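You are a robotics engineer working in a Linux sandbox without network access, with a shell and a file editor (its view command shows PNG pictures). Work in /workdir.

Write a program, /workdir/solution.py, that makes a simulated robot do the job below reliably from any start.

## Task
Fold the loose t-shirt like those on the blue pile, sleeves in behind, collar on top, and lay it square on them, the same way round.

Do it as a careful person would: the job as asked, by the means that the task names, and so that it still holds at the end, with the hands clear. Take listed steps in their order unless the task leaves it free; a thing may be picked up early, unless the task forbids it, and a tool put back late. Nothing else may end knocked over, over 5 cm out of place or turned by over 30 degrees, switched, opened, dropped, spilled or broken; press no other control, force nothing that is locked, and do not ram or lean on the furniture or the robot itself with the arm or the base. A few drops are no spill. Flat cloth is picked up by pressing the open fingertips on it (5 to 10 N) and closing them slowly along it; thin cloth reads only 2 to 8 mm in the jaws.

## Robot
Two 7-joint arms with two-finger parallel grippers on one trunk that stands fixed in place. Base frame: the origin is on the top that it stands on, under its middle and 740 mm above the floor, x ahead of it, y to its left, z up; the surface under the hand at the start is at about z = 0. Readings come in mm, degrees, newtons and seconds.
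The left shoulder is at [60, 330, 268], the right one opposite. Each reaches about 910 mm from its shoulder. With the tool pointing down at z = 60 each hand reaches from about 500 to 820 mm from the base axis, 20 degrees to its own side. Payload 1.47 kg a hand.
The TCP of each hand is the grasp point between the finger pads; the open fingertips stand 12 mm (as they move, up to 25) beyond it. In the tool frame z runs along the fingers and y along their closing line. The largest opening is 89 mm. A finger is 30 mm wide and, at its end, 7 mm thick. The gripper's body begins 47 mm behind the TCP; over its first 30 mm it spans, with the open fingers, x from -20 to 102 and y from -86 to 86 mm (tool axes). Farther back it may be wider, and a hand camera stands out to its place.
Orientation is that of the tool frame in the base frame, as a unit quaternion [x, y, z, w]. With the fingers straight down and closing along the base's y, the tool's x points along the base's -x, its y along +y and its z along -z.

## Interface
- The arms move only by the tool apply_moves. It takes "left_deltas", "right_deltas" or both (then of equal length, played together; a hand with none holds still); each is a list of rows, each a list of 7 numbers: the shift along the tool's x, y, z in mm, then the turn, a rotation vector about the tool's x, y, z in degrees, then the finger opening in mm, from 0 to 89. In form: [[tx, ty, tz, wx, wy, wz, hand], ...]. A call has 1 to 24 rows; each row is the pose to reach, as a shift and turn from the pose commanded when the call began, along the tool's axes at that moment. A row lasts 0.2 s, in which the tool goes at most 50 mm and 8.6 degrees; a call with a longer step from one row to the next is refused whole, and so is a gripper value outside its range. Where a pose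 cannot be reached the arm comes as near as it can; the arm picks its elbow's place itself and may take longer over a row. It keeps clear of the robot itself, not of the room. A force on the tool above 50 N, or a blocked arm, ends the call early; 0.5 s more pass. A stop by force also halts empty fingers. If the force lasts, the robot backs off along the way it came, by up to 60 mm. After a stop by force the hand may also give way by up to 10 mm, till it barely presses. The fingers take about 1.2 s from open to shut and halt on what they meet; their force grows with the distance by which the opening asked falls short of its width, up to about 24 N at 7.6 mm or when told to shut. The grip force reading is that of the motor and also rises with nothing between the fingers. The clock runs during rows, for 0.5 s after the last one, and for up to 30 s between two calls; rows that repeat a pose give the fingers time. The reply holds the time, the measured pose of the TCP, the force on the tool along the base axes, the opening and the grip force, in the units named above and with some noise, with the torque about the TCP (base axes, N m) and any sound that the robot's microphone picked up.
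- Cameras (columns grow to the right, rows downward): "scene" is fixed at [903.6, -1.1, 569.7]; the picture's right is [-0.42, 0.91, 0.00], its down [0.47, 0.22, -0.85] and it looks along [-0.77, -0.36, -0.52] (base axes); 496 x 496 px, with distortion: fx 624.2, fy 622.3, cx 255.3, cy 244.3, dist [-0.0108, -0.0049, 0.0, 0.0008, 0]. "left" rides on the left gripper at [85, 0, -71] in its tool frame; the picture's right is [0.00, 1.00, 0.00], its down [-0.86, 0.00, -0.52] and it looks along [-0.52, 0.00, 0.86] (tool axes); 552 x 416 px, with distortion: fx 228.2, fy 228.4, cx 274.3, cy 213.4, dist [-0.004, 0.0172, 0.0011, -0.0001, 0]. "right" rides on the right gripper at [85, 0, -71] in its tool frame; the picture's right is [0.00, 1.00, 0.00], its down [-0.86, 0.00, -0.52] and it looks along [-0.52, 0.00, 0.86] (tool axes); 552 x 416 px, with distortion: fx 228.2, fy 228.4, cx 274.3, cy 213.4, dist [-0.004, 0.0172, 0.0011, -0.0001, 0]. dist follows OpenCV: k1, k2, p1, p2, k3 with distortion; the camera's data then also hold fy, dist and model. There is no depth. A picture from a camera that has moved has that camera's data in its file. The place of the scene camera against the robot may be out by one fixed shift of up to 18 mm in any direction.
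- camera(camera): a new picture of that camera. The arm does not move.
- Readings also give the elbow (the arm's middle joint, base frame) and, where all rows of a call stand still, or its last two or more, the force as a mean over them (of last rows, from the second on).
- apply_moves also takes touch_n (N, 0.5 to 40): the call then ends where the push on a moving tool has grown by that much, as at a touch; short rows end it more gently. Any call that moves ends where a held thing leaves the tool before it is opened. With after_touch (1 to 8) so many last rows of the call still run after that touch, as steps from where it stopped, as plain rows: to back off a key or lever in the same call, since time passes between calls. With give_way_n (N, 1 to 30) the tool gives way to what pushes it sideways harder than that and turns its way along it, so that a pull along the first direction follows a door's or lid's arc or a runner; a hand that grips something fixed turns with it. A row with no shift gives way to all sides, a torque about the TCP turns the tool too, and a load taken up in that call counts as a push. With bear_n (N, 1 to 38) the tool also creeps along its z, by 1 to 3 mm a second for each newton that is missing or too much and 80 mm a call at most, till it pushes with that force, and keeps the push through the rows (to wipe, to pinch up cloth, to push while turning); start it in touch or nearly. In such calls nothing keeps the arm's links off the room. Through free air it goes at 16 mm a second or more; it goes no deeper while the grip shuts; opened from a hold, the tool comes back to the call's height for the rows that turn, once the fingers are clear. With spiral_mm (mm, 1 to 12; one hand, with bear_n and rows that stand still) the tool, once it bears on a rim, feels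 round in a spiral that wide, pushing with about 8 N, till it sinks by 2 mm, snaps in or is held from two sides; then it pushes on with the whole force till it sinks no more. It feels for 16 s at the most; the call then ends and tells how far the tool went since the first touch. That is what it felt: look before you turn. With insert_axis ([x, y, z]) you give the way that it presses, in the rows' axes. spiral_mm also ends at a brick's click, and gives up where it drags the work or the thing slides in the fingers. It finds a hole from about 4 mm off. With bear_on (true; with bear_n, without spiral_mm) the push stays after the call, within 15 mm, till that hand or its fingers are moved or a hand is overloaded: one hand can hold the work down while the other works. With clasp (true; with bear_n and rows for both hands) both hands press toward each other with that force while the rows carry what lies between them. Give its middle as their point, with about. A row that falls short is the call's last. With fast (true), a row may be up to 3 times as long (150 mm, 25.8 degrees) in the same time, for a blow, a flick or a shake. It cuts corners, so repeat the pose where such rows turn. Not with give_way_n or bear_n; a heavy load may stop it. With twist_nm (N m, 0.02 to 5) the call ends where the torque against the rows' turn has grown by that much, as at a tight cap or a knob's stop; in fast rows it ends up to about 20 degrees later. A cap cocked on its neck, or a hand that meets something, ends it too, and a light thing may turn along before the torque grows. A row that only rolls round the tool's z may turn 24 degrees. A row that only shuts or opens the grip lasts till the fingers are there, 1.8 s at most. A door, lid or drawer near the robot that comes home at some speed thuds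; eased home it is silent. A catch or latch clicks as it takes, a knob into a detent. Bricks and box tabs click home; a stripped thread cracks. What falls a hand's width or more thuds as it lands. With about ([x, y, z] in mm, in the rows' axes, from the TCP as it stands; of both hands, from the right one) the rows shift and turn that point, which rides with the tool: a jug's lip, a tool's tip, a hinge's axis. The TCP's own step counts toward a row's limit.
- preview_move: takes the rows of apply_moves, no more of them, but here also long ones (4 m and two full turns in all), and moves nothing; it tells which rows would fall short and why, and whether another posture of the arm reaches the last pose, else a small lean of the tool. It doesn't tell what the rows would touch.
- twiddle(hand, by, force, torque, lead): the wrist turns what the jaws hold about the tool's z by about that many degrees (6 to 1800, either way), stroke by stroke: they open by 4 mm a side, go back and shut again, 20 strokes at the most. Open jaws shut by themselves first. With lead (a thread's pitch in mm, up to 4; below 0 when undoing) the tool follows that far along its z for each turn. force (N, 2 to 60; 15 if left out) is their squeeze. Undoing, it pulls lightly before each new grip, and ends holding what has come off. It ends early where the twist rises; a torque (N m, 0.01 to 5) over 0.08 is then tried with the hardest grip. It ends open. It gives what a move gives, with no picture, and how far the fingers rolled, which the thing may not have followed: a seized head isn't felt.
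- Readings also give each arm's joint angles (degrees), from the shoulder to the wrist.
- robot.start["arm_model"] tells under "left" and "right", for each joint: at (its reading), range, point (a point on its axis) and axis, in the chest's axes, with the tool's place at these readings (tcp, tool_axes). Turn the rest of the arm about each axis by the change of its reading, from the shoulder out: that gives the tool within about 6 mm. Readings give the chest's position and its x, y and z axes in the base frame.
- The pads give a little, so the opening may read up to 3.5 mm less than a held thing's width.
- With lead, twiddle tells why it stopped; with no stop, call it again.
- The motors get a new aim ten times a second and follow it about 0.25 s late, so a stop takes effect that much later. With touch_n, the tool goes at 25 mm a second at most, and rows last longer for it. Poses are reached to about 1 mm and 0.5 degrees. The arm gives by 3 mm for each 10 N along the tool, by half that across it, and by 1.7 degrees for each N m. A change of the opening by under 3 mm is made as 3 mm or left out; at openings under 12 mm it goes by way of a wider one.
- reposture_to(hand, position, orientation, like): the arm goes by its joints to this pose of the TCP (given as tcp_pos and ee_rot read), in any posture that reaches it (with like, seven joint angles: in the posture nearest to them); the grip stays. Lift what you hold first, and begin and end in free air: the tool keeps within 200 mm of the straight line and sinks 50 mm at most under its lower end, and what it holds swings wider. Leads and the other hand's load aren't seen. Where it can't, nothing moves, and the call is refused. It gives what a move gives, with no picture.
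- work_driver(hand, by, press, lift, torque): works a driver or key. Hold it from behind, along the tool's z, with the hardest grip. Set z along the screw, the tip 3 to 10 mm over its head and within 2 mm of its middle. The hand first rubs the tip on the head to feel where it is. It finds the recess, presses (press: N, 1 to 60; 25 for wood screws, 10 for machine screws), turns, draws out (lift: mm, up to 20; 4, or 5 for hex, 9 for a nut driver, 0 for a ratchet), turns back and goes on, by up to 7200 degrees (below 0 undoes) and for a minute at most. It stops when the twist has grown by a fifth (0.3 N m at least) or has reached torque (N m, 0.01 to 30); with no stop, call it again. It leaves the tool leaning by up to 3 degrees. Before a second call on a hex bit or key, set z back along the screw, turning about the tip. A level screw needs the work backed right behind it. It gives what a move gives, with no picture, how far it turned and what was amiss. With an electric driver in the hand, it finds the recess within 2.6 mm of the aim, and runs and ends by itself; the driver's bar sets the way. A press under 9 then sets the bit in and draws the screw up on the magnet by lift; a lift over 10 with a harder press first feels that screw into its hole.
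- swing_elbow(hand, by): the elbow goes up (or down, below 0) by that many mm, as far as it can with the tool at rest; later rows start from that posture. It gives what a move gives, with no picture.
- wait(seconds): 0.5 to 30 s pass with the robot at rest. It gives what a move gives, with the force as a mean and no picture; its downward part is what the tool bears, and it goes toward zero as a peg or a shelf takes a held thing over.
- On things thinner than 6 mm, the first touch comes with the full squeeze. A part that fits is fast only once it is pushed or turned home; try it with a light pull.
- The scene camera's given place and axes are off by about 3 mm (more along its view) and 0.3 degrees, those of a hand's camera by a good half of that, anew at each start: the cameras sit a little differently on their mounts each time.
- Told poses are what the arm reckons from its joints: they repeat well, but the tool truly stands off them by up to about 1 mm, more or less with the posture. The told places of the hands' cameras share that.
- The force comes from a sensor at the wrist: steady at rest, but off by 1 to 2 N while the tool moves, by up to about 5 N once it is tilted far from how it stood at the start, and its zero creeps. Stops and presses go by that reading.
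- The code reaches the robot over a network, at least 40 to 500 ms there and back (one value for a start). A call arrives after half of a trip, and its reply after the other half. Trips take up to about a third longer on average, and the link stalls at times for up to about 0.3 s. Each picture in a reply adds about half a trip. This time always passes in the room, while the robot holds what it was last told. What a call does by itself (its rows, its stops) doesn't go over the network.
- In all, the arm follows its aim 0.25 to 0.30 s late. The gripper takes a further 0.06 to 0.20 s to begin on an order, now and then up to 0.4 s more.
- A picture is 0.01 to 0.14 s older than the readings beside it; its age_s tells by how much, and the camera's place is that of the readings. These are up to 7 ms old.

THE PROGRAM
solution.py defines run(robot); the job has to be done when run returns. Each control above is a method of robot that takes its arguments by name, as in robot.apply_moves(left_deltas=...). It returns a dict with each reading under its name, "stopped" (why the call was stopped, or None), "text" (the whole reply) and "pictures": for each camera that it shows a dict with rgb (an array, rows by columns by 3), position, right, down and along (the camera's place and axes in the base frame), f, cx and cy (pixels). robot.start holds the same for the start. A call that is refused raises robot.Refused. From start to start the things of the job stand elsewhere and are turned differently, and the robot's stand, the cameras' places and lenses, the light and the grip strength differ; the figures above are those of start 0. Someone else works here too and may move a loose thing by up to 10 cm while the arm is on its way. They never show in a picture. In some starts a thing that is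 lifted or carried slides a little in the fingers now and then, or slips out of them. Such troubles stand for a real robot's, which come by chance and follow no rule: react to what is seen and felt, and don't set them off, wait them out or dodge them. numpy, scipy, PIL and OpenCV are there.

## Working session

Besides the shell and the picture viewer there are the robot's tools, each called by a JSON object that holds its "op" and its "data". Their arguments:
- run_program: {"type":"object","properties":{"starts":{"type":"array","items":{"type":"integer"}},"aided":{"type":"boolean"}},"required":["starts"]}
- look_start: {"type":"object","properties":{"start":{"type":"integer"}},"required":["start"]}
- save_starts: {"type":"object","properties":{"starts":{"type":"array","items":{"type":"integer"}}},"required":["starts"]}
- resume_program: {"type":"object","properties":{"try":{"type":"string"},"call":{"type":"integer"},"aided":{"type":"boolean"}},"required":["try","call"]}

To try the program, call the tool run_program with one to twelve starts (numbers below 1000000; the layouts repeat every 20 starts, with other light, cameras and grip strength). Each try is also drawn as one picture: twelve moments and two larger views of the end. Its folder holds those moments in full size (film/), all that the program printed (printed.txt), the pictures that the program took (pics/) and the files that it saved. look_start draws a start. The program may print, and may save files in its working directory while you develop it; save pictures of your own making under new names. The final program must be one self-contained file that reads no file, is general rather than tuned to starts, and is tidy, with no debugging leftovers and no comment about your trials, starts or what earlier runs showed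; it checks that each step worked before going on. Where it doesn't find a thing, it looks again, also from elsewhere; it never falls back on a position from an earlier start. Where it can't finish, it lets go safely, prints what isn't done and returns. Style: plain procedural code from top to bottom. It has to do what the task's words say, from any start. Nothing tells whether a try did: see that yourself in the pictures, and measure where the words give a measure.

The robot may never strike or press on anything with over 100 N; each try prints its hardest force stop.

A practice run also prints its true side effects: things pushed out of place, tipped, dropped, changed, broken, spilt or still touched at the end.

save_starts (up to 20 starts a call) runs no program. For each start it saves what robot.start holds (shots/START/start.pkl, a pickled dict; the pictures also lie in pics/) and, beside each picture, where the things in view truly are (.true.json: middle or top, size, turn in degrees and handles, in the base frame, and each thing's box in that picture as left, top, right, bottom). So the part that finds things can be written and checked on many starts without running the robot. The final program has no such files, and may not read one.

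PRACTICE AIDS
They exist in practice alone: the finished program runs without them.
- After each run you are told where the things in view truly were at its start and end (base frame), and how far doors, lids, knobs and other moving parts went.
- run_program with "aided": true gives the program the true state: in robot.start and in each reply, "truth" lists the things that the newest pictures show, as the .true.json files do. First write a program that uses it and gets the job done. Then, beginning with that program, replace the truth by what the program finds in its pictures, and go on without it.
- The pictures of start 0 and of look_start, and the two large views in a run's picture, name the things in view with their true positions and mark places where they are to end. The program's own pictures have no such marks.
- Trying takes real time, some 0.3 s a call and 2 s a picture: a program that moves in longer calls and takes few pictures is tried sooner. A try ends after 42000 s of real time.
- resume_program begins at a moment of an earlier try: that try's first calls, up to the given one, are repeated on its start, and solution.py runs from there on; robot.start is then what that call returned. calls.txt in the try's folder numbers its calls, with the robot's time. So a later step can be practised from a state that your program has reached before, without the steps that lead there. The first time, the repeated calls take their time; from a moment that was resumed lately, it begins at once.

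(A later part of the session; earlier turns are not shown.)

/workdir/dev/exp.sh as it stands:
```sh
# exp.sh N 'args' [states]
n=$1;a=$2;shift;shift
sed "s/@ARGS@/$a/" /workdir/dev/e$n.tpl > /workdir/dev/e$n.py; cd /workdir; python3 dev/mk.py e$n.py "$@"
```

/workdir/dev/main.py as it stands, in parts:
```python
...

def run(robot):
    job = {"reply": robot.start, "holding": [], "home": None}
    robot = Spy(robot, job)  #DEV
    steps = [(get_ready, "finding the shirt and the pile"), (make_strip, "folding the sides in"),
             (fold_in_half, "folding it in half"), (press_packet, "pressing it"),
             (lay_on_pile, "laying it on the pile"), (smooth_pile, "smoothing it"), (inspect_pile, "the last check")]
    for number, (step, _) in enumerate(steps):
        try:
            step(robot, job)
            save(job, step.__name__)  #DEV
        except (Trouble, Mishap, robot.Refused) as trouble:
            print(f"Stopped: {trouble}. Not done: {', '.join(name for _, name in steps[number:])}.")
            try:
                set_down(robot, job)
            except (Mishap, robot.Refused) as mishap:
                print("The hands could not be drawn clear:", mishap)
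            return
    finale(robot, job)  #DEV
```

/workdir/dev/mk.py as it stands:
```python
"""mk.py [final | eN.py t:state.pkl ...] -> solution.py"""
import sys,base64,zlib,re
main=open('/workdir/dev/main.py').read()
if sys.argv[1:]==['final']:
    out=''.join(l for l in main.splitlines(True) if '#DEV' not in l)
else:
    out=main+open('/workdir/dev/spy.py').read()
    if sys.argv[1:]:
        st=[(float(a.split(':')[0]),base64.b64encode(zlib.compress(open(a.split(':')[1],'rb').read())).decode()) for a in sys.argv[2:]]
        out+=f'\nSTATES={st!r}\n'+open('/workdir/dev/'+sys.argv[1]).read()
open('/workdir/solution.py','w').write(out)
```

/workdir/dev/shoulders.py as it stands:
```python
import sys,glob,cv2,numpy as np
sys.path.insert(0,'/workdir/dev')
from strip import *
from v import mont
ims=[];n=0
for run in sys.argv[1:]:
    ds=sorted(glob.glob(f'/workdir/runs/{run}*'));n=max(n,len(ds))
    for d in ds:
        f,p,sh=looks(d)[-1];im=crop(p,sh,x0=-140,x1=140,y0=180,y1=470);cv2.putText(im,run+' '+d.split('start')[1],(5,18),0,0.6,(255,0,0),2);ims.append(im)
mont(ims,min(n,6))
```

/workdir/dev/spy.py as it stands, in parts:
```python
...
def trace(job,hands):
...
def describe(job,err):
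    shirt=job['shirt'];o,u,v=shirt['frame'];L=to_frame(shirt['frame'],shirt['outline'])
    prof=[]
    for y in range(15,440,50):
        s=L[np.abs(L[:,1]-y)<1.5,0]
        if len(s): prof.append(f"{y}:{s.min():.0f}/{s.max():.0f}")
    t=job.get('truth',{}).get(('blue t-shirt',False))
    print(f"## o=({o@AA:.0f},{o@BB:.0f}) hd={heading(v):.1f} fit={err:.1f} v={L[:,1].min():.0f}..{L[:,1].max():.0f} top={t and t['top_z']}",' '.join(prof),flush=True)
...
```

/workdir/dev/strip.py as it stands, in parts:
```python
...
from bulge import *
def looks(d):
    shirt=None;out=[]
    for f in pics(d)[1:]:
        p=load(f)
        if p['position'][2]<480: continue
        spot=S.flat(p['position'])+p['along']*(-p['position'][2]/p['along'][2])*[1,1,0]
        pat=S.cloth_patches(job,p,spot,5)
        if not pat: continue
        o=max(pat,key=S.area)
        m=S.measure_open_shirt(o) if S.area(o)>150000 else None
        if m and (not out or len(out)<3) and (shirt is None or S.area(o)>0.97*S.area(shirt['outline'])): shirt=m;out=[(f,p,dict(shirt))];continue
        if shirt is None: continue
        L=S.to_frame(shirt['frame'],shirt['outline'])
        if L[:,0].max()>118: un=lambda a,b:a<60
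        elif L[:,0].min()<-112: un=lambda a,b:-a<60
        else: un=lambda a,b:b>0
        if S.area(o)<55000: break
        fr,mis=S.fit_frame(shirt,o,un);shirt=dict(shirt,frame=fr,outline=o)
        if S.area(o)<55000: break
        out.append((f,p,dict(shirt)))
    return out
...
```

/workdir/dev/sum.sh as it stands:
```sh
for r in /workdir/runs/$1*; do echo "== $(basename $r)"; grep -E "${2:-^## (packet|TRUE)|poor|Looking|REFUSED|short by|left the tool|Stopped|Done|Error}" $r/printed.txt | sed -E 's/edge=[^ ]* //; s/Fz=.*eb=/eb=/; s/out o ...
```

{"op": "run_program", "data": {"starts": [141,145,150,158,155,152], "aided": true}}

```text
start 141: the program ran to its end; ended at 52 s after 28 calls; force stops 0; side effects: none; picture: runs/060_start141/film.png
truly, at the start (base frame, mm): blue t-shirt middle [471.0, -428.0, 2.0], its own corners (two of the hem, then the upper outer ends) [[373.0, -696.0, 2.0], [185.0, -421.0, 2.0], [423.0, -155.0, 3.0], [707.0, -571.0, 3.0]], the middle of its top edge [638.0, -313.0, 2.0], 100% lying open; folded blue t-shirt middle [211.0, -67.0, 31.0], turned 113.0 degrees; folded blue t-shirt middle [202.0, -66.0, 10.0], turned 110.0 degrees
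truly, at the end (base frame, mm): blue t-shirt middle [476.0, -422.0, 7.0], its own corners (two of the hem, then the upper outer ends) [[399.0, -642.0, 2.0], [235.0, -402.0, 2.0], [603.0, -395.0, 18.0], [571.0, -337.0, 18.0]], the middle of its top edge [639.0, -315.0, 2.0], 57% lying open
osture  t=8.7 r (604,125,394.5) Fz=-0.1 w=88.7 gf=0.0 q=[-25, -10, 16, 98, 12, 84, -54] eb=-178  
## o=(590,-195) hd=34.6 fit=0.7 v=0..443 top=8.0 15:-163/161 65:-162/161 115:-163/161 165:-162/161 215:-162/162 265:-213/215 315:-243/247 365:-214/213 415:-113/114
  7 pinch         t=12.7 r (854,60,50.4) Fz=-0.1 w=32.0 gf=0.0 q=[-25, 40, 4, 85, -3, 55, -23] eb=-107  
  edge offset 5.5 bare 0
  9 pinch         t=13.9 r (859,55,8.4) Fz=-0.1 w=32.0 gf=0.0 q=[-25, 45, 4, 85, -3, 51, -24] eb=-104  
 10 pinch         t=15.3 r (859,56,2.3) Fz=1.7 w=32.0 gf=0.2 q=[-25, 46, 4, 84, -3, 50, -23] eb=-103 stopped in row 3 (right hand): the force on the tool changed by as muc 
 11 pinch         t=17.9 r (850,65,2.0) Fz=7.6 w=4.1 gf=23.7 q=[-24, 45, 4, 86, -3, 49, -22] eb=-100  
 12 fold_edge     t=21.4 r (641,119,10.4) Fz=1.4 w=4.1 gf=23.9 q=[-18, 17, 13, 135, -22, 21, -48] eb=-118  
 13 let_go        t=25.4 r (603,108,68.5) Fz=-0.1 w=29.9 gf=0.1 q=[-24, 8, 21, 133, -4, 41, -61] eb=-142  
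 14 take_posture  t=26.6 r (603,112,170.0) Fz=-0.3 w=88.7 gf=0.2 q=[-23, -3, 21, 126, 1, 57, -64] eb=-161  
 15 take_posture  t=28.0 r (605,126,395.2) Fz=0.1 w=88.7 gf=0.1 q=[-24, -10, 16, 98, 12, 84, -54] eb=-178  
## o=(593,-194) hd=34.6 fit=0.7 v=-1..442 top=32.0 15:-162/103 65:-162/117 115:-163/82 165:-163/79 215:-163/82 265:-213/83 315:-244/88 365:-214/92 415:-113/95
 18 pinch         t=31.9 r (439,140,49.6) Fz=-0.2 w=32.3 gf=0.1 q=[-17, -4, 36, 149, 4, 34, -50] eb=-153  
  edge offset 3.5 bare 0
 20 pinch         t=33.9 r (435,140,8.5) Fz=-0.1 w=32.3 gf=0.0 q=[-16, 5, 35, 150, -7, 26, -42] eb=-131  
 21 pinch         t=35.1 r (435,140,1.7) Fz=1.4 w=32.3 gf=0.0 q=[-16, 7, 34, 150, -9, 24, -40] eb=-128 stopped in row 3 (right hand): the force on the tool changed by as muc 
 22 pinch         t=42.0 r (449,146,1.9) Fz=7.1 w=5.1 gf=4.0 q=[-16, 9, 32, 148, -11, 25, -40] eb=-124  
 23 fold_edge     t=45.3 r (664,120,15.4) Fz=-0.1 w=4.4 gf=2.9 q=[-36, 36, 18, 105, 24, 60, -43] eb=-140  
 24 let_go        t=49.0 r (697,97,76.6) Fz=-0.1 w=29.6 gf=0.0 q=[-16, 17, 6, 117, -3, 46, -17] eb=-120  
 25 take_posture  t=50.2 r (674,104,169.0) Fz=-0.4 w=88.7 gf=0.0 q=[-15, 7, 7, 114, -2, 60, -15] eb=-141  
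 26 take_posture  t=51.8 r (607,127,395.0) Fz=-0.4 w=88.7 gf=0.1 q=[-28, -9, 19, 97, 13, 85, -54] eb=-174  
## o=(594,-193) hd=34.5 fit=1.2 v=-2..440 top=31.0 15:-107/101 65:-143/116 115:-107/82 165:-90/80 215:-90/83 265:-90/85 315:-93/89 365:-95/92 415:-97/94
RESULT at280 -91/86 max -98/95 ear 7/9

start 145: the program ran to its end; ended at 53 s after 28 calls; force stops 0; side effects: none; picture: runs/060_start145/film.png
truly, at the start (base frame, mm): blue t-shirt middle [449.0, -402.0, 2.0], its own corners (two of the hem, then the upper outer ends) [[387.0, -680.0, 2.0], [165.0, -432.0, 2.0], [366.0, -137.0, 3.0], [703.0, -513.0, 3.0]], the middle of its top edge [600.0, -266.0, 2.0], 100% lying open; folded blue t-shirt middle [208.0, -56.0, 31.0], turned 141.0 degrees; folded blue t-shirt middle [196.0, -63.0, 10.0], turned 138.0 degrees
truly, at the end (base frame, mm): blue t-shirt middle [456.0, -397.0, 7.0], its own corners (two of the hem, then the upper outer ends) [[411.0, -623.0, 2.0], [219.0, -403.0, 2.0], [579.0, -364.0, 19.0], [511.0, -274.0, 11.0]], the middle of its top edge [602.0, -269.0, 2.0], 56% lying open
e_posture  t=9.2 r (589,124,395.3) Fz=0.4 w=88.9 gf=0.0 q=[-28, -13, 19, 101, 14, 84, -54] eb=-180  
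## o=(584,-200) hd=41.6 fit=0.7 v=0..450 top=8.0 15:-165/165 65:-165/165 115:-165/165 165:-164/165 215:-165/165 265:-213/214 315:-245/245 365:-226/226 415:-130/131
  7 pinch         t=13.4 r (818,91,49.8) Fz=-0.1 w=32.0 gf=0.1 q=[-25, 37, 9, 91, -7, 53, -24] eb=-108  
  edge offset 4.5 bare 0
  9 pinch         t=14.8 r (821,88,8.8) Fz=-0.1 w=32.0 gf=0.2 q=[-25, 41, 8, 92, -8, 48, -24] eb=-103  
 10 pinch         t=16.2 r (822,89,2.3) Fz=1.1 w=32.0 gf=0.1 q=[-25, 42, 8, 91, -8, 47, -24] eb=-102 stopped in row 3 (right hand): the force on the tool changed by as muc 
 11 pinch         t=23.1 r (812,97,1.7) Fz=6.8 w=4.3 gf=4.9 q=[-24, 41, 9, 94, -8, 46, -23] eb=-100  
 12 fold_edge     t=27.2 r (595,125,9.2) Fz=1.2 w=4.3 gf=4.1 q=[-20, 14, 19, 141, -23, 18, -49] eb=-126  
 13 let_go        t=30.5 r (557,110,69.0) Fz=-0.2 w=29.6 gf=0.1 q=[-26, 2, 28, 140, -1, 39, -66] eb=-149  
 14 take_posture  t=31.8 r (564,113,169.4) Fz=-0.3 w=88.9 gf=0.0 q=[-25, -9, 26, 131, 5, 56, -70] eb=-169  
 15 take_posture  t=33.3 r (589,125,394.9) Fz=-0.2 w=88.9 gf=0.1 q=[-27, -13, 18, 100, 14, 84, -54] eb=-180  
## o=(588,-198) hd=41.5 fit=0.9 v=1..449 top=32.0 15:-162/106 65:-164/129 115:-165/88 165:-165/81 215:-165/81 265:-214/84 315:-246/88 365:-224/93 415:-130/98
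 18 pinch         t=36.9 r (391,118,48.3) Fz=0.2 w=32.0 gf=0.1 q=[-13, -12, 39, 156, 14, 34, -58] eb=-175  
  edge offset 1.0 bare 0
 20 pinch         t=38.1 r (391,117,9.8) Fz=0.6 w=32.0 gf=0.0 q=[-16, -2, 41, 158, 4, 24, -51] eb=-148  
 21 pinch         t=39.5 r (391,117,2.2) Fz=1.5 w=32.0 gf=0.4 q=[-17, 0, 41, 158, 1, 22, -49] eb=-143 stopped in row 4 (right hand): the force on the tool changed by as muc 
 22 pinch         t=42.2 r (404,125,1.5) Fz=8.5 w=3.9 gf=21.9 q=[-18, 2, 40, 156, -4, 23, -47] eb=-137  
 23 fold_edge     t=45.5 r (625,124,16.2) Fz=0.4 w=3.9 gf=22.4 q=[-32, 33, 17, 110, 24, 60, -47] eb=-132  
 24 let_go        t=49.2 r (659,105,76.3) Fz=0.1 w=30.0 gf=0.0 q=[-14, 13, 7, 124, -3, 44, -20] eb=-126  
 25 take_posture  t=51.0 r (643,110,170.6) Fz=0.1 w=88.9 gf=0.0 q=[-14, 3, 8, 119, -1, 58, -20] eb=-149  
 26 take_posture  t=52.6 r (593,127,395.3) Fz=-0.1 w=88.9 gf=0.0 q=[-28, -12, 19, 100, 14, 84, -54] eb=-178  
## o=(588,-197) hd=41.5 fit=0.7 v=1..447 top=31.0 15:-90/104 65:-151/129 115:-118/88 165:-85/81 215:-85/83 265:-87/85 315:-91/88 365:-94/93 415:-95/97
RESULT at280 -89/86 max -96/97 ear 7/12

start 150: the program ran to its end; ended at 51 s after 28 calls; force stops 0; side effects: none; picture: runs/060_start150/film.png
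truly, at the start (base frame, mm): blue t-shirt middle [480.0, -423.0, 2.0], its own corners (two of the hem, then the upper outer ends) [[486.0, -709.0, 2.0], [212.0, -520.0, 2.0], [338.0, -186.0, 3.0], [753.0, -472.0, 3.0]], the middle of its top edge [595.0, -256.0, 2.0], 100% lying open; folded blue t-shirt middle [226.0, -66.0, 31.0], turned 140.0 degrees; folded blue t-shirt middle [213.0, -73.0, 10.0], turned 138.0 degrees
truly, at the end (base frame, mm): blue t-shirt middle [488.0, -421.0, 7.0], its own corners (two of the hem, then the upper outer ends) [[492.0, -655.0, 3.0], [259.0, -480.0, 2.0], [594.0, -331.0, 22.0], [525.0, -300.0, 12.0]], the middle of its top edge [595.0, -259.0, 2.0], 57% lying open
ke_posture  t=8.8 r (669,134,394.9) Fz=-0.2 w=88.8 gf=0.2 q=[-28, 2, 17, 86, 9, 85, -55] eb=-158  
## o=(684,-187) hd=55.0 fit=0.8 v=0..447 top=8.0 15:-163/163 65:-163/163 115:-164/163 165:-164/163 215:-164/164 265:-214/214 315:-246/245 365:-218/220 415:-122/122
  7 pinch         t=12.6 r (841,146,49.9) Fz=-0.2 w=31.6 gf=0.0 q=[-20, 47, 8, 74, -7, 60, -35] eb=-77  
  edge offset 1.5 bare 0
  9 pinch         t=14.5 r (843,148,7.9) Fz=-0.3 w=31.6 gf=0.1 q=[-19, 51, 8, 75, -7, 55, -35] eb=-72  
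 10 pinch         t=15.9 r (845,148,1.6) Fz=1.6 w=31.6 gf=0.1 q=[-19, 51, 7, 75, -7, 54, -35] eb=-71 stopped in row 3 (right hand): the force on the tool changed by as muc 
 11 pinch         t=22.7 r (833,152,1.4) Fz=6.9 w=4.8 gf=4.0 q=[-18, 50, 7, 76, -7, 54, -33] eb=-69  
 12 fold_edge     t=25.9 r (621,130,10.0) Fz=0.2 w=4.8 gf=3.2 q=[-23, 16, 19, 138, -18, 18, -70] eb=-126  
 13 let_go        t=29.1 r (588,107,70.1) Fz=-0.4 w=30.0 gf=0.1 q=[-27, 5, 25, 136, -3, 40, -81] eb=-146  
 14 take_posture  t=30.9 r (609,114,170.1) Fz=-0.2 w=88.8 gf=0.0 q=[-27, -2, 24, 124, 1, 57, -85] eb=-159  
 15 take_posture  t=32.5 r (670,134,395.4) Fz=0.0 w=88.8 gf=0.1 q=[-29, 2, 19, 86, 9, 86, -55] eb=-158  
## o=(685,-186) hd=55.0 fit=0.6 v=-1..446 top=31.0 15:-162/113 65:-162/124 115:-163/90 165:-164/90 215:-164/89 265:-214/90 315:-245/95 365:-219/100 415:-121/101
 18 pinch         t=35.7 r (421,72,48.6) Fz=0.0 w=31.6 gf=0.0 q=[-12, -18, 31, 162, 16, 34, -82] eb=-194  
  edge offset 4.5 bare 0
 20 pinch         t=37.0 r (418,70,9.0) Fz=-0.3 w=31.6 gf=0.2 q=[-14, -8, 33, 164, 12, 24, -79] eb=-166  
 21 pinch         t=38.3 r (419,70,2.6) Fz=1.8 w=31.6 gf=0.0 q=[-15, -6, 33, 164, 10, 22, -78] eb=-161 stopped in row 4 (right hand): the force on the tool changed by as muc 
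 22 pinch         t=41.6 r (429,80,2.1) Fz=7.7 w=3.6 gf=25.0 q=[-17, -4, 34, 162, 5, 21, -75] eb=-154  
 23 fold_edge     t=44.8 r (645,132,17.7) Fz=-0.3 w=3.6 gf=25.0 q=[-26, 39, 12, 96, 18, 70, -53] eb=-107  
 24 let_go        t=48.4 r (683,121,78.4) Fz=-0.6 w=29.6 gf=0.0 q=[-12, 17, 5, 117, -2, 46, -35] eb=-112  
 25 take_posture  t=49.6 r (680,125,169.5) Fz=-0.1 w=88.4 gf=0.1 q=[-12, 10, 5, 110, -1, 60, -34] eb=-130  
 26 take_posture  t=50.9 r (672,136,395.9) Fz=-0.3 w=88.4 gf=0.0 q=[-15, 2, 5, 85, 9, 86, -55] eb=-155  
## o=(684,-185) hd=54.8 fit=1.0 v=-1..442 top=36.0 15:-101/111 65:-144/124 115:-106/90 165:-83/90 215:-82/90 265:-83/91 315:-85/95 365:-87/100 415:-83/101
RESULT at280 -84/92 max -87/103 ear 3/11

start 158: the program ran to its end; ended at 53 s after 28 calls; force stops 0; side effects: none; picture: runs/060_start158/film.png
truly, at the start (base frame, mm): blue t-shirt middle [478.0, -394.0, 2.0], its own corners (two of the hem, then the upper outer ends) [[441.0, -677.0, 2.0], [198.0, -449.0, 2.0], [373.0, -138.0, 3.0], [740.0, -483.0, 3.0]], the middle of its top edge [617.0, -247.0, 2.0], 100% lying open; folded blue t-shirt middle [203.0, -83.0, 31.0], turned 156.0 degrees; folded blue t-shirt middle [192.0, -90.0, 10.0], turned 153.0 degrees
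truly, at the end (base frame, mm): blue t-shirt middle [485.0, -390.0, 7.0], its own corners (two of the hem, then the upper outer ends) [[460.0, -626.0, 2.0], [247.0, -414.0, 2.0], [609.0, -340.0, 19.0], [529.0, -279.0, 14.0]], the middle of its top edge [619.0, -248.0, 2.0], 59% lying open
214 415:-115/114
  4 take_posture  t=8.3 r (622,158,394.4) Fz=0.1 w=88.7 gf=0.1 q=[-17, -3, 12, 91, 10, 84, -50] eb=-164  
## o=(626,-166) hd=47.0 fit=0.6 v=-0..443 top=8.0 15:-163/162 65:-162/161 115:-163/162 165:-163/162 215:-163/162 265:-213/214 315:-245/246 365:-215/214 415:-115/114
  7 pinch         t=11.5 r (829,141,49.7) Fz=0.0 w=32.0 gf=0.0 q=[-16, 44, 2, 79, -2, 57, -29] eb=-71  
  edge offset 5.5 bare 0
  9 pinch         t=12.6 r (833,137,9.0) Fz=0.4 w=32.0 gf=0.0 q=[-16, 47, 2, 80, -2, 52, -29] eb=-67  
 10 pinch         t=14.0 r (834,137,2.7) Fz=1.4 w=32.0 gf=0.3 q=[-16, 48, 2, 80, -2, 52, -29] eb=-66 stopped in row 4 (right hand): the force on the tool changed by as muc 
 11 pinch         t=20.8 r (823,144,2.2) Fz=7.0 w=4.4 gf=9.0 q=[-15, 47, 2, 82, -2, 51, -28] eb=-64  
 12 fold_edge     t=24.0 r (608,153,11.8) Fz=0.3 w=4.4 gf=8.3 q=[-12, 17, 12, 136, -17, 19, -59] eb=-109  
 13 let_go        t=27.2 r (574,133,71.6) Fz=0.0 w=29.9 gf=0.2 q=[-16, 6, 19, 133, -3, 41, -69] eb=-137  
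 14 take_posture  t=28.4 r (586,140,170.4) Fz=-0.2 w=88.7 gf=0.1 q=[-16, -1, 18, 124, 0, 58, -72] eb=-155  
 15 take_posture  t=30.0 r (623,159,395.9) Fz=0.2 w=88.7 gf=0.0 q=[-19, -2, 14, 90, 10, 84, -50] eb=-163  
## o=(629,-164) hd=47.0 fit=0.8 v=1..442 top=30.0 15:-162/113 65:-162/126 115:-163/88 165:-163/87 215:-163/86 265:-214/86 315:-245/89 365:-212/93 415:-113/95
 18 pinch         t=33.2 r (406,127,47.3) Fz=0.2 w=32.3 gf=0.0 q=[0, -7, 24, 154, 5, 33, -59] eb=-169  
  edge offset 5.0 bare 0
 20 pinch         t=34.3 r (401,126,8.7) Fz=-0.1 w=32.3 gf=0.2 q=[-1, 0, 24, 156, 0, 24, -55] eb=-141  
 21 pinch         t=35.5 r (402,126,2.9) Fz=2.3 w=32.3 gf=0.0 q=[-1, 2, 24, 156, -1, 23, -54] eb=-137 stopped in row 3 (right hand): the force on the tool changed by as muc 
 22 pinch         t=42.3 r (413,134,2.5) Fz=7.8 w=6.1 gf=3.6 q=[-2, 3, 23, 154, -4, 23, -53] eb=-131  
 23 fold_edge     t=45.5 r (633,155,16.5) Fz=1.1 w=3.7 gf=28.0 q=[-20, 37, 7, 101, 27, 66, -50] eb=-93  
 24 let_go        t=49.1 r (668,139,76.7) Fz=-0.2 w=29.6 gf=0.1 q=[-1, 17, -4, 117, 1, 46, -26] eb=-99  
 25 take_posture  t=50.8 r (658,144,169.9) Fz=0.1 w=88.4 gf=0.1 q=[0, 9, -4, 112, 0, 59, -24] eb=-125  
 26 take_posture  t=52.2 r (626,161,395.5) Fz=0.0 w=88.4 gf=0.1 q=[-2, -2, -2, 90, 9, 84, -50] eb=-164  
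## o=(628,-162) hd=46.7 fit=1.0 v=1..439 top=30.0 15:-85/110 65:-150/125 115:-121/89 165:-87/88 215:-85/87 265:-88/87 315:-92/90 365:-94/93 415:-96/94
RESULT at280 -90/87 max -97/95 ear 7/8

start 155: the program ran to its end; ended at 54 s after 28 calls; force stops 0; side effects: none; picture: runs/060_start155/film.png
truly, at the start (base frame, mm): blue t-shirt middle [492.0, -380.0, 2.0], its own corners (two of the hem, then the upper outer ends) [[487.0, -665.0, 2.0], [220.0, -466.0, 2.0], [357.0, -137.0, 3.0], [763.0, -438.0, 3.0]], the middle of its top edge [612.0, -217.0, 2.0], 100% lying open; folded blue t-shirt middle [196.0, -85.0, 31.0], turned 134.0 degrees; folded blue t-shirt middle [182.0, -86.0, 10.0], turned 131.0 degrees
truly, at the end (base frame, mm): blue t-shirt middle [497.0, -375.0, 7.0], its own corners (two of the hem, then the upper outer ends) [[493.0, -609.0, 2.0], [266.0, -428.0, 2.0], [614.0, -310.0, 19.0], [530.0, -252.0, 12.0]], the middle of its top edge [611.0, -217.0, 2.0], 58% lying open
15:-116/114
  4 take_posture  t=8.4 r (638,173,395.0) Fz=-0.1 w=88.8 gf=0.1 q=[-20, 2, 16, 86, 9, 84, -49] eb=-154  
## o=(650,-149) hd=53.5 fit=0.7 v=0..444 top=8.0 15:-162/161 65:-162/161 115:-162/162 165:-162/162 215:-162/162 265:-213/214 315:-244/245 365:-214/213 415:-115/114
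  7 pinch         t=11.5 r (816,177,48.4) Fz=-0.9 w=32.3 gf=0.1 q=[-15, 46, 6, 76, -5, 58, -29] eb=-63  
  edge offset 4.5 bare 0
  9 pinch         t=12.6 r (821,176,9.5) Fz=0.1 w=32.3 gf=0.1 q=[-15, 50, 6, 76, -6, 55, -30] eb=-58  
 10 pinch         t=14.1 r (821,176,2.1) Fz=1.2 w=32.3 gf=0.3 q=[-15, 50, 6, 76, -6, 53, -29] eb=-58 stopped in row 4 (right hand): the force on the tool changed by as muc 
 11 pinch         t=20.9 r (810,182,1.7) Fz=6.2 w=4.5 gf=6.6 q=[-14, 49, 6, 78, -6, 52, -28] eb=-55  
 12 fold_edge     t=24.1 r (598,167,10.5) Fz=0.4 w=4.0 gf=6.2 q=[-15, 18, 16, 135, -19, 20, -61] eb=-109  
 13 let_go        t=27.3 r (566,143,69.8) Fz=-0.2 w=30.1 gf=0.0 q=[-20, 7, 24, 133, -4, 40, -73] eb=-136  
 14 take_posture  t=29.0 r (584,151,170.3) Fz=-0.2 w=88.8 gf=0.0 q=[-20, 0, 23, 122, 0, 57, -77] eb=-152  
 15 take_posture  t=30.4 r (638,173,395.1) Fz=-0.2 w=88.8 gf=0.1 q=[-22, 2, 18, 86, 9, 84, -49] eb=-154  
## o=(653,-147) hd=53.9 fit=0.6 v=-2..443 top=30.0 15:-162/113 65:-162/116 115:-163/88 165:-163/87 215:-163/87 265:-213/86 315:-243/90 365:-215/96 415:-114/95
 18 pinch         t=33.8 r (395,116,49.0) Fz=-0.1 w=31.7 gf=0.0 q=[-5, -11, 30, 157, 10, 34, -69] eb=-179  
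  edge offset 0.5 bare 0
 20 pinch         t=35.0 r (396,116,8.9) Fz=0.0 w=31.7 gf=0.0 q=[-7, -2, 32, 158, 3, 24, -63] eb=-148  
 21 pinch         t=36.3 r (396,116,2.4) Fz=2.5 w=31.7 gf=0.5 q=[-8, 0, 31, 158, 0, 22, -62] eb=-143 stopped in row 3 (right hand): the force on the tool changed by as muc 
 22 pinch         t=43.1 r (407,126,2.1) Fz=8.0 w=4.8 gf=5.1 q=[-8, 2, 30, 155, -2, 23, -60] eb=-136  
 23 fold_edge     t=46.4 r (618,171,15.8) Fz=-0.4 w=4.5 gf=3.7 q=[-21, 39, 12, 98, 21, 68, -49] eb=-91  
 24 let_go        t=50.0 r (656,159,76.2) Fz=-0.2 w=29.6 gf=0.0 q=[-5, 18, 3, 116, -2, 46, -28] eb=-98  
 25 take_posture  t=51.7 r (652,163,169.7) Fz=-0.1 w=88.3 gf=0.0 q=[-5, 11, 4, 109, -1, 61, -28] eb=-119  
 26 take_posture  t=52.9 r (641,175,394.6) Fz=-0.1 w=88.3 gf=0.1 q=[-8, 2, 4, 86, 9, 84, -50] eb=-150  
## o=(652,-146) hd=53.7 fit=1.0 v=-2..439 top=30.0 15:-95/111 65:-146/116 115:-110/89 165:-83/88 215:-84/88 265:-87/87 315:-90/91 365:-93/95 415:-95/94
RESULT at280 -88/88 max -95/97 ear 8/8

start 152: the program ran to its end; ended at 55 s after 28 calls; force stops 0; side effects: none; picture: runs/060_start152/film.png
truly, at the start (base frame, mm): blue t-shirt middle [469.0, -439.0, 2.0], its own corners (two of the hem, then the upper outer ends) [[390.0, -713.0, 2.0], [184.0, -452.0, 2.0], [402.0, -170.0, 3.0], [715.0, -566.0, 3.0]], the middle of its top edge [628.0, -313.0, 2.0], 100% lying open; folded blue t-shirt middle [244.0, -24.0, 31.0], turned 142.0 degrees; folded blue t-shirt middle [233.0, -33.0, 10.0], turned 140.0 degrees
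truly, at the end (base frame, mm): blue t-shirt middle [476.0, -433.0, 7.0], its own corners (two of the hem, then the upper outer ends) [[412.0, -654.0, 3.0], [236.0, -423.0, 2.0], [603.0, -394.0, 15.0], [550.0, -349.0, 20.0]], the middle of its top edge [627.0, -313.0, 2.0], 58% lying open
 take_posture  t=9.1 r (623,122,395.5) Fz=0.3 w=88.9 gf=0.1 q=[-30, -8, 20, 96, 13, 85, -56] eb=-171  
## o=(614,-202) hd=38.0 fit=0.6 v=-0..442 top=8.0 15:-161/161 65:-162/162 115:-162/162 165:-163/162 215:-163/162 265:-215/215 315:-247/246 365:-212/213 415:-113/111
  7 pinch         t=12.8 r (862,67,47.6) Fz=0.0 w=32.0 gf=0.1 q=[-28, 43, 9, 81, -8, 57, -24] eb=-113  
  edge offset 5.5 bare 0
  9 pinch         t=14.2 r (869,66,10.1) Fz=0.3 w=32.0 gf=0.0 q=[-28, 48, 9, 80, -8, 53, -24] eb=-109  
 10 pinch         t=15.8 r (869,66,2.7) Fz=1.8 w=32.0 gf=0.1 q=[-28, 48, 8, 80, -8, 52, -24] eb=-108 stopped in row 4 (right hand): the force on the tool changed by as muc 
 11 pinch         t=22.7 r (860,74,2.5) Fz=7.0 w=5.8 gf=3.7 q=[-27, 47, 9, 83, -8, 50, -23] eb=-106  
 12 fold_edge     t=26.0 r (646,117,10.1) Fz=0.7 w=4.7 gf=3.1 q=[-24, 18, 18, 134, -24, 21, -50] eb=-127  
 13 let_go        t=29.3 r (608,104,69.3) Fz=0.1 w=29.5 gf=0.0 q=[-30, 8, 27, 133, -6, 40, -64] eb=-146  
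 14 take_posture  t=30.6 r (612,108,170.2) Fz=-0.1 w=88.9 gf=0.1 q=[-30, -2, 27, 124, 1, 57, -69] eb=-159  
 15 take_posture  t=32.2 r (623,122,395.1) Fz=0.4 w=88.9 gf=0.1 q=[-31, -8, 21, 96, 13, 85, -56] eb=-171  
## o=(617,-200) hd=38.3 fit=0.5 v=-2..441 top=32.0 15:-161/105 65:-162/116 115:-162/82 165:-163/84 215:-163/86 265:-215/87 315:-247/92 365:-211/98 415:-112/95
 18 pinch         t=36.5 r (439,122,50.3) Fz=0.3 w=32.0 gf=0.0 q=[-17, -7, 35, 152, 8, 34, -58] eb=-161  
  edge offset 6.5 bare 0
 20 pinch         t=37.9 r (433,117,8.2) Fz=-0.1 w=32.0 gf=0.0 q=[-18, 2, 36, 154, -2, 25, -50] eb=-141  
 21 pinch         t=39.2 r (434,118,2.5) Fz=2.0 w=32.0 gf=0.1 q=[-18, 3, 35, 154, -5, 23, -48] eb=-137 stopped in row 3 (right hand): the force on the tool changed by as muc 
 22 pinch         t=42.0 r (447,125,2.3) Fz=8.2 w=4.0 gf=20.1 q=[-19, 5, 34, 152, -7, 24, -49] eb=-134  
 23 fold_edge     t=46.0 r (668,115,15.0) Fz=0.6 w=3.6 gf=20.1 q=[-34, 37, 16, 103, 22, 63, -46] eb=-137  
 24 let_go        t=49.7 r (701,93,74.7) Fz=-0.1 w=29.5 gf=0.0 q=[-16, 18, 5, 117, -2, 46, -21] eb=-120  
 25 take_posture  t=51.8 r (682,101,170.4) Fz=0.3 w=88.9 gf=0.0 q=[-15, 8, 6, 113, -1, 60, -20] eb=-141  
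 26 take_posture  t=53.5 r (626,123,395.6) Fz=0.9 w=88.9 gf=0.0 q=[-30, -7, 20, 95, 12, 85, -56] eb=-170  
## o=(616,-199) hd=38.0 fit=1.0 v=-3..438 top=31.0 15:-82/102 65:-149/116 115:-120/83 165:-86/85 215:-85/87 265:-89/88 315:-93/93 365:-97/98 415:-97/95
RESULT at280 -90/89 max -99/100 ear 10/11
```

```bash
cd /workdir && cp dev/final_056.py solution.py; sh dev/sum.sh 060 "RESULT|Looking|Error"; python3 dev/shoulders.py 059 060
```

```text
== 060_start141
RESULT at280 -91/86 max -98/95 ear 7/9
== 060_start145
RESULT at280 -89/86 max -96/97 ear 7/12
== 060_start150
RESULT at280 -84/92 max -87/103 ear 3/11
== 060_start152
RESULT at280 -90/89 max -99/100 ear 10/11
== 060_start155
RESULT at280 -88/88 max -95/97 ear 8/8
== 060_start158
RESULT at280 -90/87 max -97/95 ear 7/8
```

```bash
cd /workdir; cmp solution.py dev/final_056.py && echo "solution.py = final_056"; ls -d runs/06*; python3 dev/shoulders.py 059 060
```

```text
solution.py = final_056
runs/060_start141
runs/060_start145
runs/060_start150
runs/060_start152
runs/060_start155
runs/060_start158
```

View /workdir/dev/v.png

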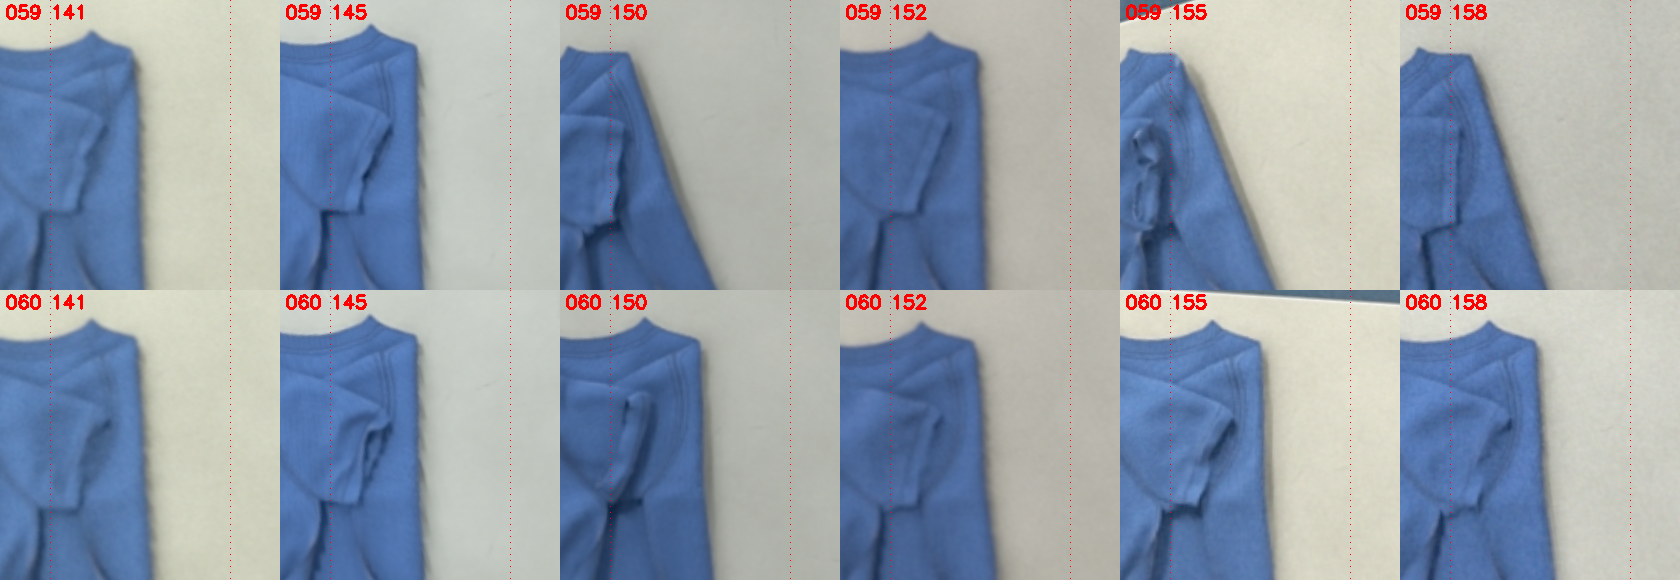

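```bash
cd /workdir && python3 - <<'E'
p='dev/strip.py';s=open(p).read()
s=s.replace("if L[:,0].max()>118: un","if L[L[:,1]>(200 if SLEEVES else -50),0].max()>118: un").replace("def looks(d):","def looks(d,SLEEVES=False):")
open(p,'w').write(s)
p='dev/shoulders.py';s=open(p).read()
s=s.replace("looks(d)","looks(d,True)")
open(p,'w').write(s)
p='dev/e25.tpl';s=open(p).read()
s=s.replace("def run(robot):","def trace(*a): pass\ndef describe(*a): pass\ndef run(robot):")
open(p,'w').write(s)
E
grep -n "DEV" dev/main.py | cut -c1-150; python3 dev/shoulders.py 059 060
```

```text
150:        trace(job, paths)  #DEV
181:        trace(job, [hand])  #DEV
183:        print("REFUSED reposture", hand)  #DEV
319:                describe(job, 0)  #DEV
359:            describe(job, misfit)  #DEV
360:            take_picture(robot, "scene")  #DEV
362:        print("poor look", misfit, in_view)  #DEV
419:    describe_pile(job, measure_pile(job, pictures[1], spot, top_height(pictures, spot)))  #DEV
443:    print("  edge offset", offset, "bare", bare.sum())  #DEV
631:    save(job, "strip")  #DEV
667:        print("site", site[0] @ AA, site[0] @ BB, heading(site[2]), left_grip, misses, reach("left", from_frame(shirt["frame"], left_grip)))  #DEV
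711:        save(job, "slid")  #DEV
729:    describe_pile(job, packet)  #DEV
742:    describe_pile(job, packet)  #DEV
758:    print("## sway", corner, sway)  #DEV
771:        describe_pile(job, seen)  #DEV
866:    robot = Spy(robot, job)  #DEV
873:            save(job, step.__name__)  #DEV
881:    finale(robot, job)  #DEV
```

View /workdir/dev/v.png

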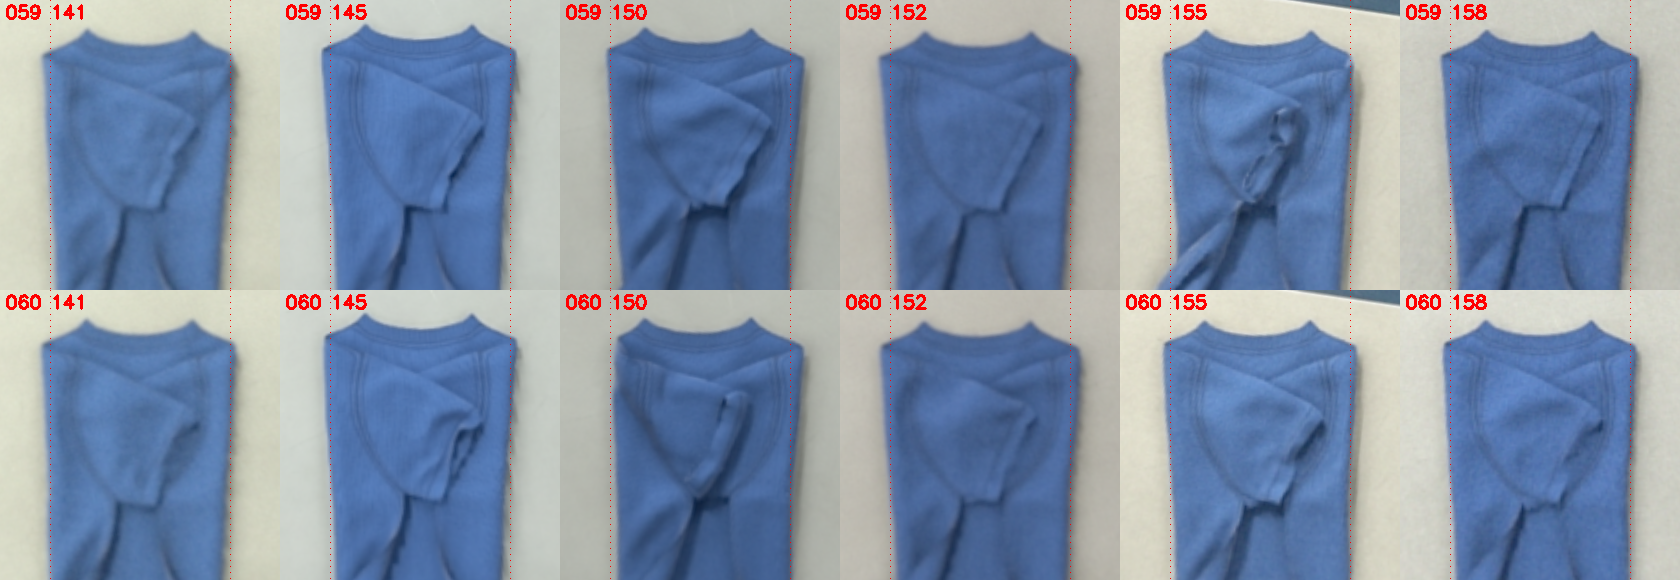

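```bash
cd /workdir && sed -i '/edge offset/d' dev/main.py && sh dev/exp.sh 25 0.45,0.6,29,0
```

```text
(no output)
```

{"op": "run_program", "data": {"starts": [141,145,150,158,155,152], "aided": true}}

```text
start 141: the program ran to its end; ended at 52 s after 28 calls; force stops 0; side effects: none; picture: runs/061_start141/film.png
truly, at the start (base frame, mm): blue t-shirt middle [471.0, -428.0, 2.0], its own corners (two of the hem, then the upper outer ends) [[373.0, -696.0, 2.0], [185.0, -421.0, 2.0], [423.0, -155.0, 3.0], [707.0, -571.0, 3.0]], the middle of its top edge [638.0, -313.0, 2.0], 100% lying open; folded blue t-shirt middle [211.0, -67.0, 31.0], turned 113.0 degrees; folded blue t-shirt middle [202.0, -66.0, 10.0], turned 110.0 degrees
truly, at the end (base frame, mm): blue t-shirt middle [482.0, -416.0, 8.0], its own corners (two of the hem, then the upper outer ends) [[420.0, -643.0, 3.0], [246.0, -382.0, 2.0], [616.0, -380.0, 20.0], [562.0, -301.0, 6.0]], the middle of its top edge [639.0, -318.0, 2.0], 58% lying open
RESULT at280 -89/80 max -107/98 ear 19/17

start 145: the program ran to its end; ended at 58 s after 28 calls; force stops 0; side effects: none; picture: runs/061_start145/film.png
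truly, at the start (base frame, mm): blue t-shirt middle [449.0, -402.0, 2.0], its own corners (two of the hem, then the upper outer ends) [[387.0, -680.0, 2.0], [165.0, -432.0, 2.0], [366.0, -137.0, 3.0], [703.0, -513.0, 3.0]], the middle of its top edge [600.0, -266.0, 2.0], 100% lying open; folded blue t-shirt middle [208.0, -56.0, 31.0], turned 141.0 degrees; folded blue t-shirt middle [196.0, -63.0, 10.0], turned 138.0 degrees
truly, at the end (base frame, mm): blue t-shirt middle [459.0, -391.0, 8.0], its own corners (two of the hem, then the upper outer ends) [[424.0, -616.0, 2.0], [229.0, -431.0, 19.0], [591.0, -351.0, 21.0], [524.0, -267.0, 9.0]], the middle of its top edge [601.0, -269.0, 2.0], 54% lying open
RESULT at280 -87/81 max -101/98 ear 13/17

start 150: the program ran to its end; ended at 50 s after 28 calls; force stops 0; side effects: none; picture: runs/061_start150/film.png
truly, at the start (base frame, mm): blue t-shirt middle [480.0, -423.0, 2.0], its own corners (two of the hem, then the upper outer ends) [[486.0, -709.0, 2.0], [212.0, -520.0, 2.0], [338.0, -186.0, 3.0], [753.0, -472.0, 3.0]], the middle of its top edge [595.0, -256.0, 2.0], 100% lying open; folded blue t-shirt middle [226.0, -66.0, 31.0], turned 140.0 degrees; folded blue t-shirt middle [213.0, -73.0, 10.0], turned 138.0 degrees
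truly, at the end (base frame, mm): blue t-shirt middle [493.0, -412.0, 8.0], its own corners (two of the hem, then the upper outer ends) [[499.0, -646.0, 2.0], [262.0, -453.0, 3.0], [606.0, -322.0, 24.0], [538.0, -286.0, 14.0]], the middle of its top edge [598.0, -259.0, 2.0], 56% lying open
RESULT at280 -82/86 max -100/103 ear 19/18

start 158: the program ran to its end; ended at 53 s after 28 calls; force stops 0; side effects: none; picture: runs/061_start158/film.png
truly, at the start (base frame, mm): blue t-shirt middle [478.0, -394.0, 2.0], its own corners (two of the hem, then the upper outer ends) [[441.0, -677.0, 2.0], [198.0, -449.0, 2.0], [373.0, -138.0, 3.0], [740.0, -483.0, 3.0]], the middle of its top edge [617.0, -247.0, 2.0], 100% lying open; folded blue t-shirt middle [203.0, -83.0, 31.0], turned 156.0 degrees; folded blue t-shirt middle [192.0, -90.0, 10.0], turned 153.0 degrees
truly, at the end (base frame, mm): blue t-shirt middle [489.0, -381.0, 8.0], its own corners (two of the hem, then the upper outer ends) [[468.0, -615.0, 3.0], [251.0, -392.0, 7.0], [609.0, -308.0, 26.0], [550.0, -262.0, 14.0]], the middle of its top edge [620.0, -251.0, 2.0], 56% lying open
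RESULT at280 -85/82 max -100/101 ear 15/19

start 155: the program ran to its end; ended at 56 s after 28 calls; force stops 0; side effects: none; picture: runs/061_start155/film.png
truly, at the start (base frame, mm): blue t-shirt middle [492.0, -380.0, 2.0], its own corners (two of the hem, then the upper outer ends) [[487.0, -665.0, 2.0], [220.0, -466.0, 2.0], [357.0, -137.0, 3.0], [763.0, -438.0, 3.0]], the middle of its top edge [612.0, -217.0, 2.0], 100% lying open; folded blue t-shirt middle [196.0, -85.0, 31.0], turned 134.0 degrees; folded blue t-shirt middle [182.0, -86.0, 10.0], turned 131.0 degrees
truly, at the end (base frame, mm): blue t-shirt middle [500.0, -367.0, 8.0], its own corners (two of the hem, then the upper outer ends) [[507.0, -601.0, 2.0], [268.0, -406.0, 4.0], [614.0, -277.0, 23.0], [536.0, -238.0, 7.0]], the middle of its top edge [614.0, -220.0, 2.0], 56% lying open
RESULT at280 -84/81 max -99/97 ear 15/16

start 152: the program ran to its end; ended at 55 s after 28 calls; force stops 0; side effects: none; picture: runs/061_start152/film.png
truly, at the start (base frame, mm): blue t-shirt middle [469.0, -439.0, 2.0], its own corners (two of the hem, then the upper outer ends) [[390.0, -713.0, 2.0], [184.0, -452.0, 2.0], [402.0, -170.0, 3.0], [715.0, -566.0, 3.0]], the middle of its top edge [628.0, -313.0, 2.0], 100% lying open; folded blue t-shirt middle [244.0, -24.0, 31.0], turned 142.0 degrees; folded blue t-shirt middle [233.0, -33.0, 10.0], turned 140.0 degrees
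truly, at the end (base frame, mm): blue t-shirt middle [480.0, -427.0, 8.0], its own corners (two of the hem, then the upper outer ends) [[428.0, -650.0, 2.0], [245.0, -405.0, 2.0], [591.0, -387.0, 35.0], [550.0, -314.0, 13.0]], the middle of its top edge [630.0, -316.0, 2.0], 57% lying open
RESULT at280 -89/81 max -104/97 ear 15/16
```

```bash
cd /workdir && cp dev/final_056.py solution.py; python3 dev/shoulders.py 061
```

```text
(no output)
```

View /workdir/dev/v.png

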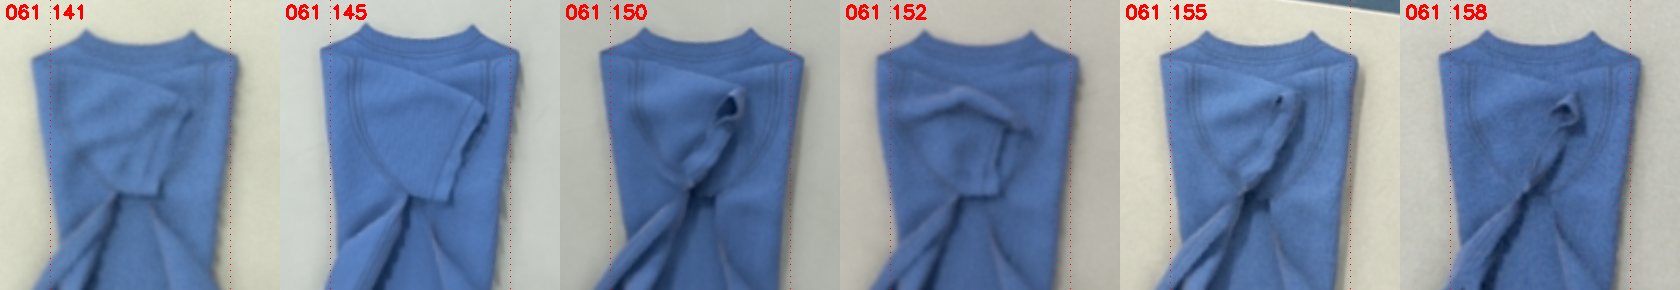

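```bash
cd /workdir && sh dev/exp.sh 25 0.45,0.65,8,0
```

```text
(no output)
```

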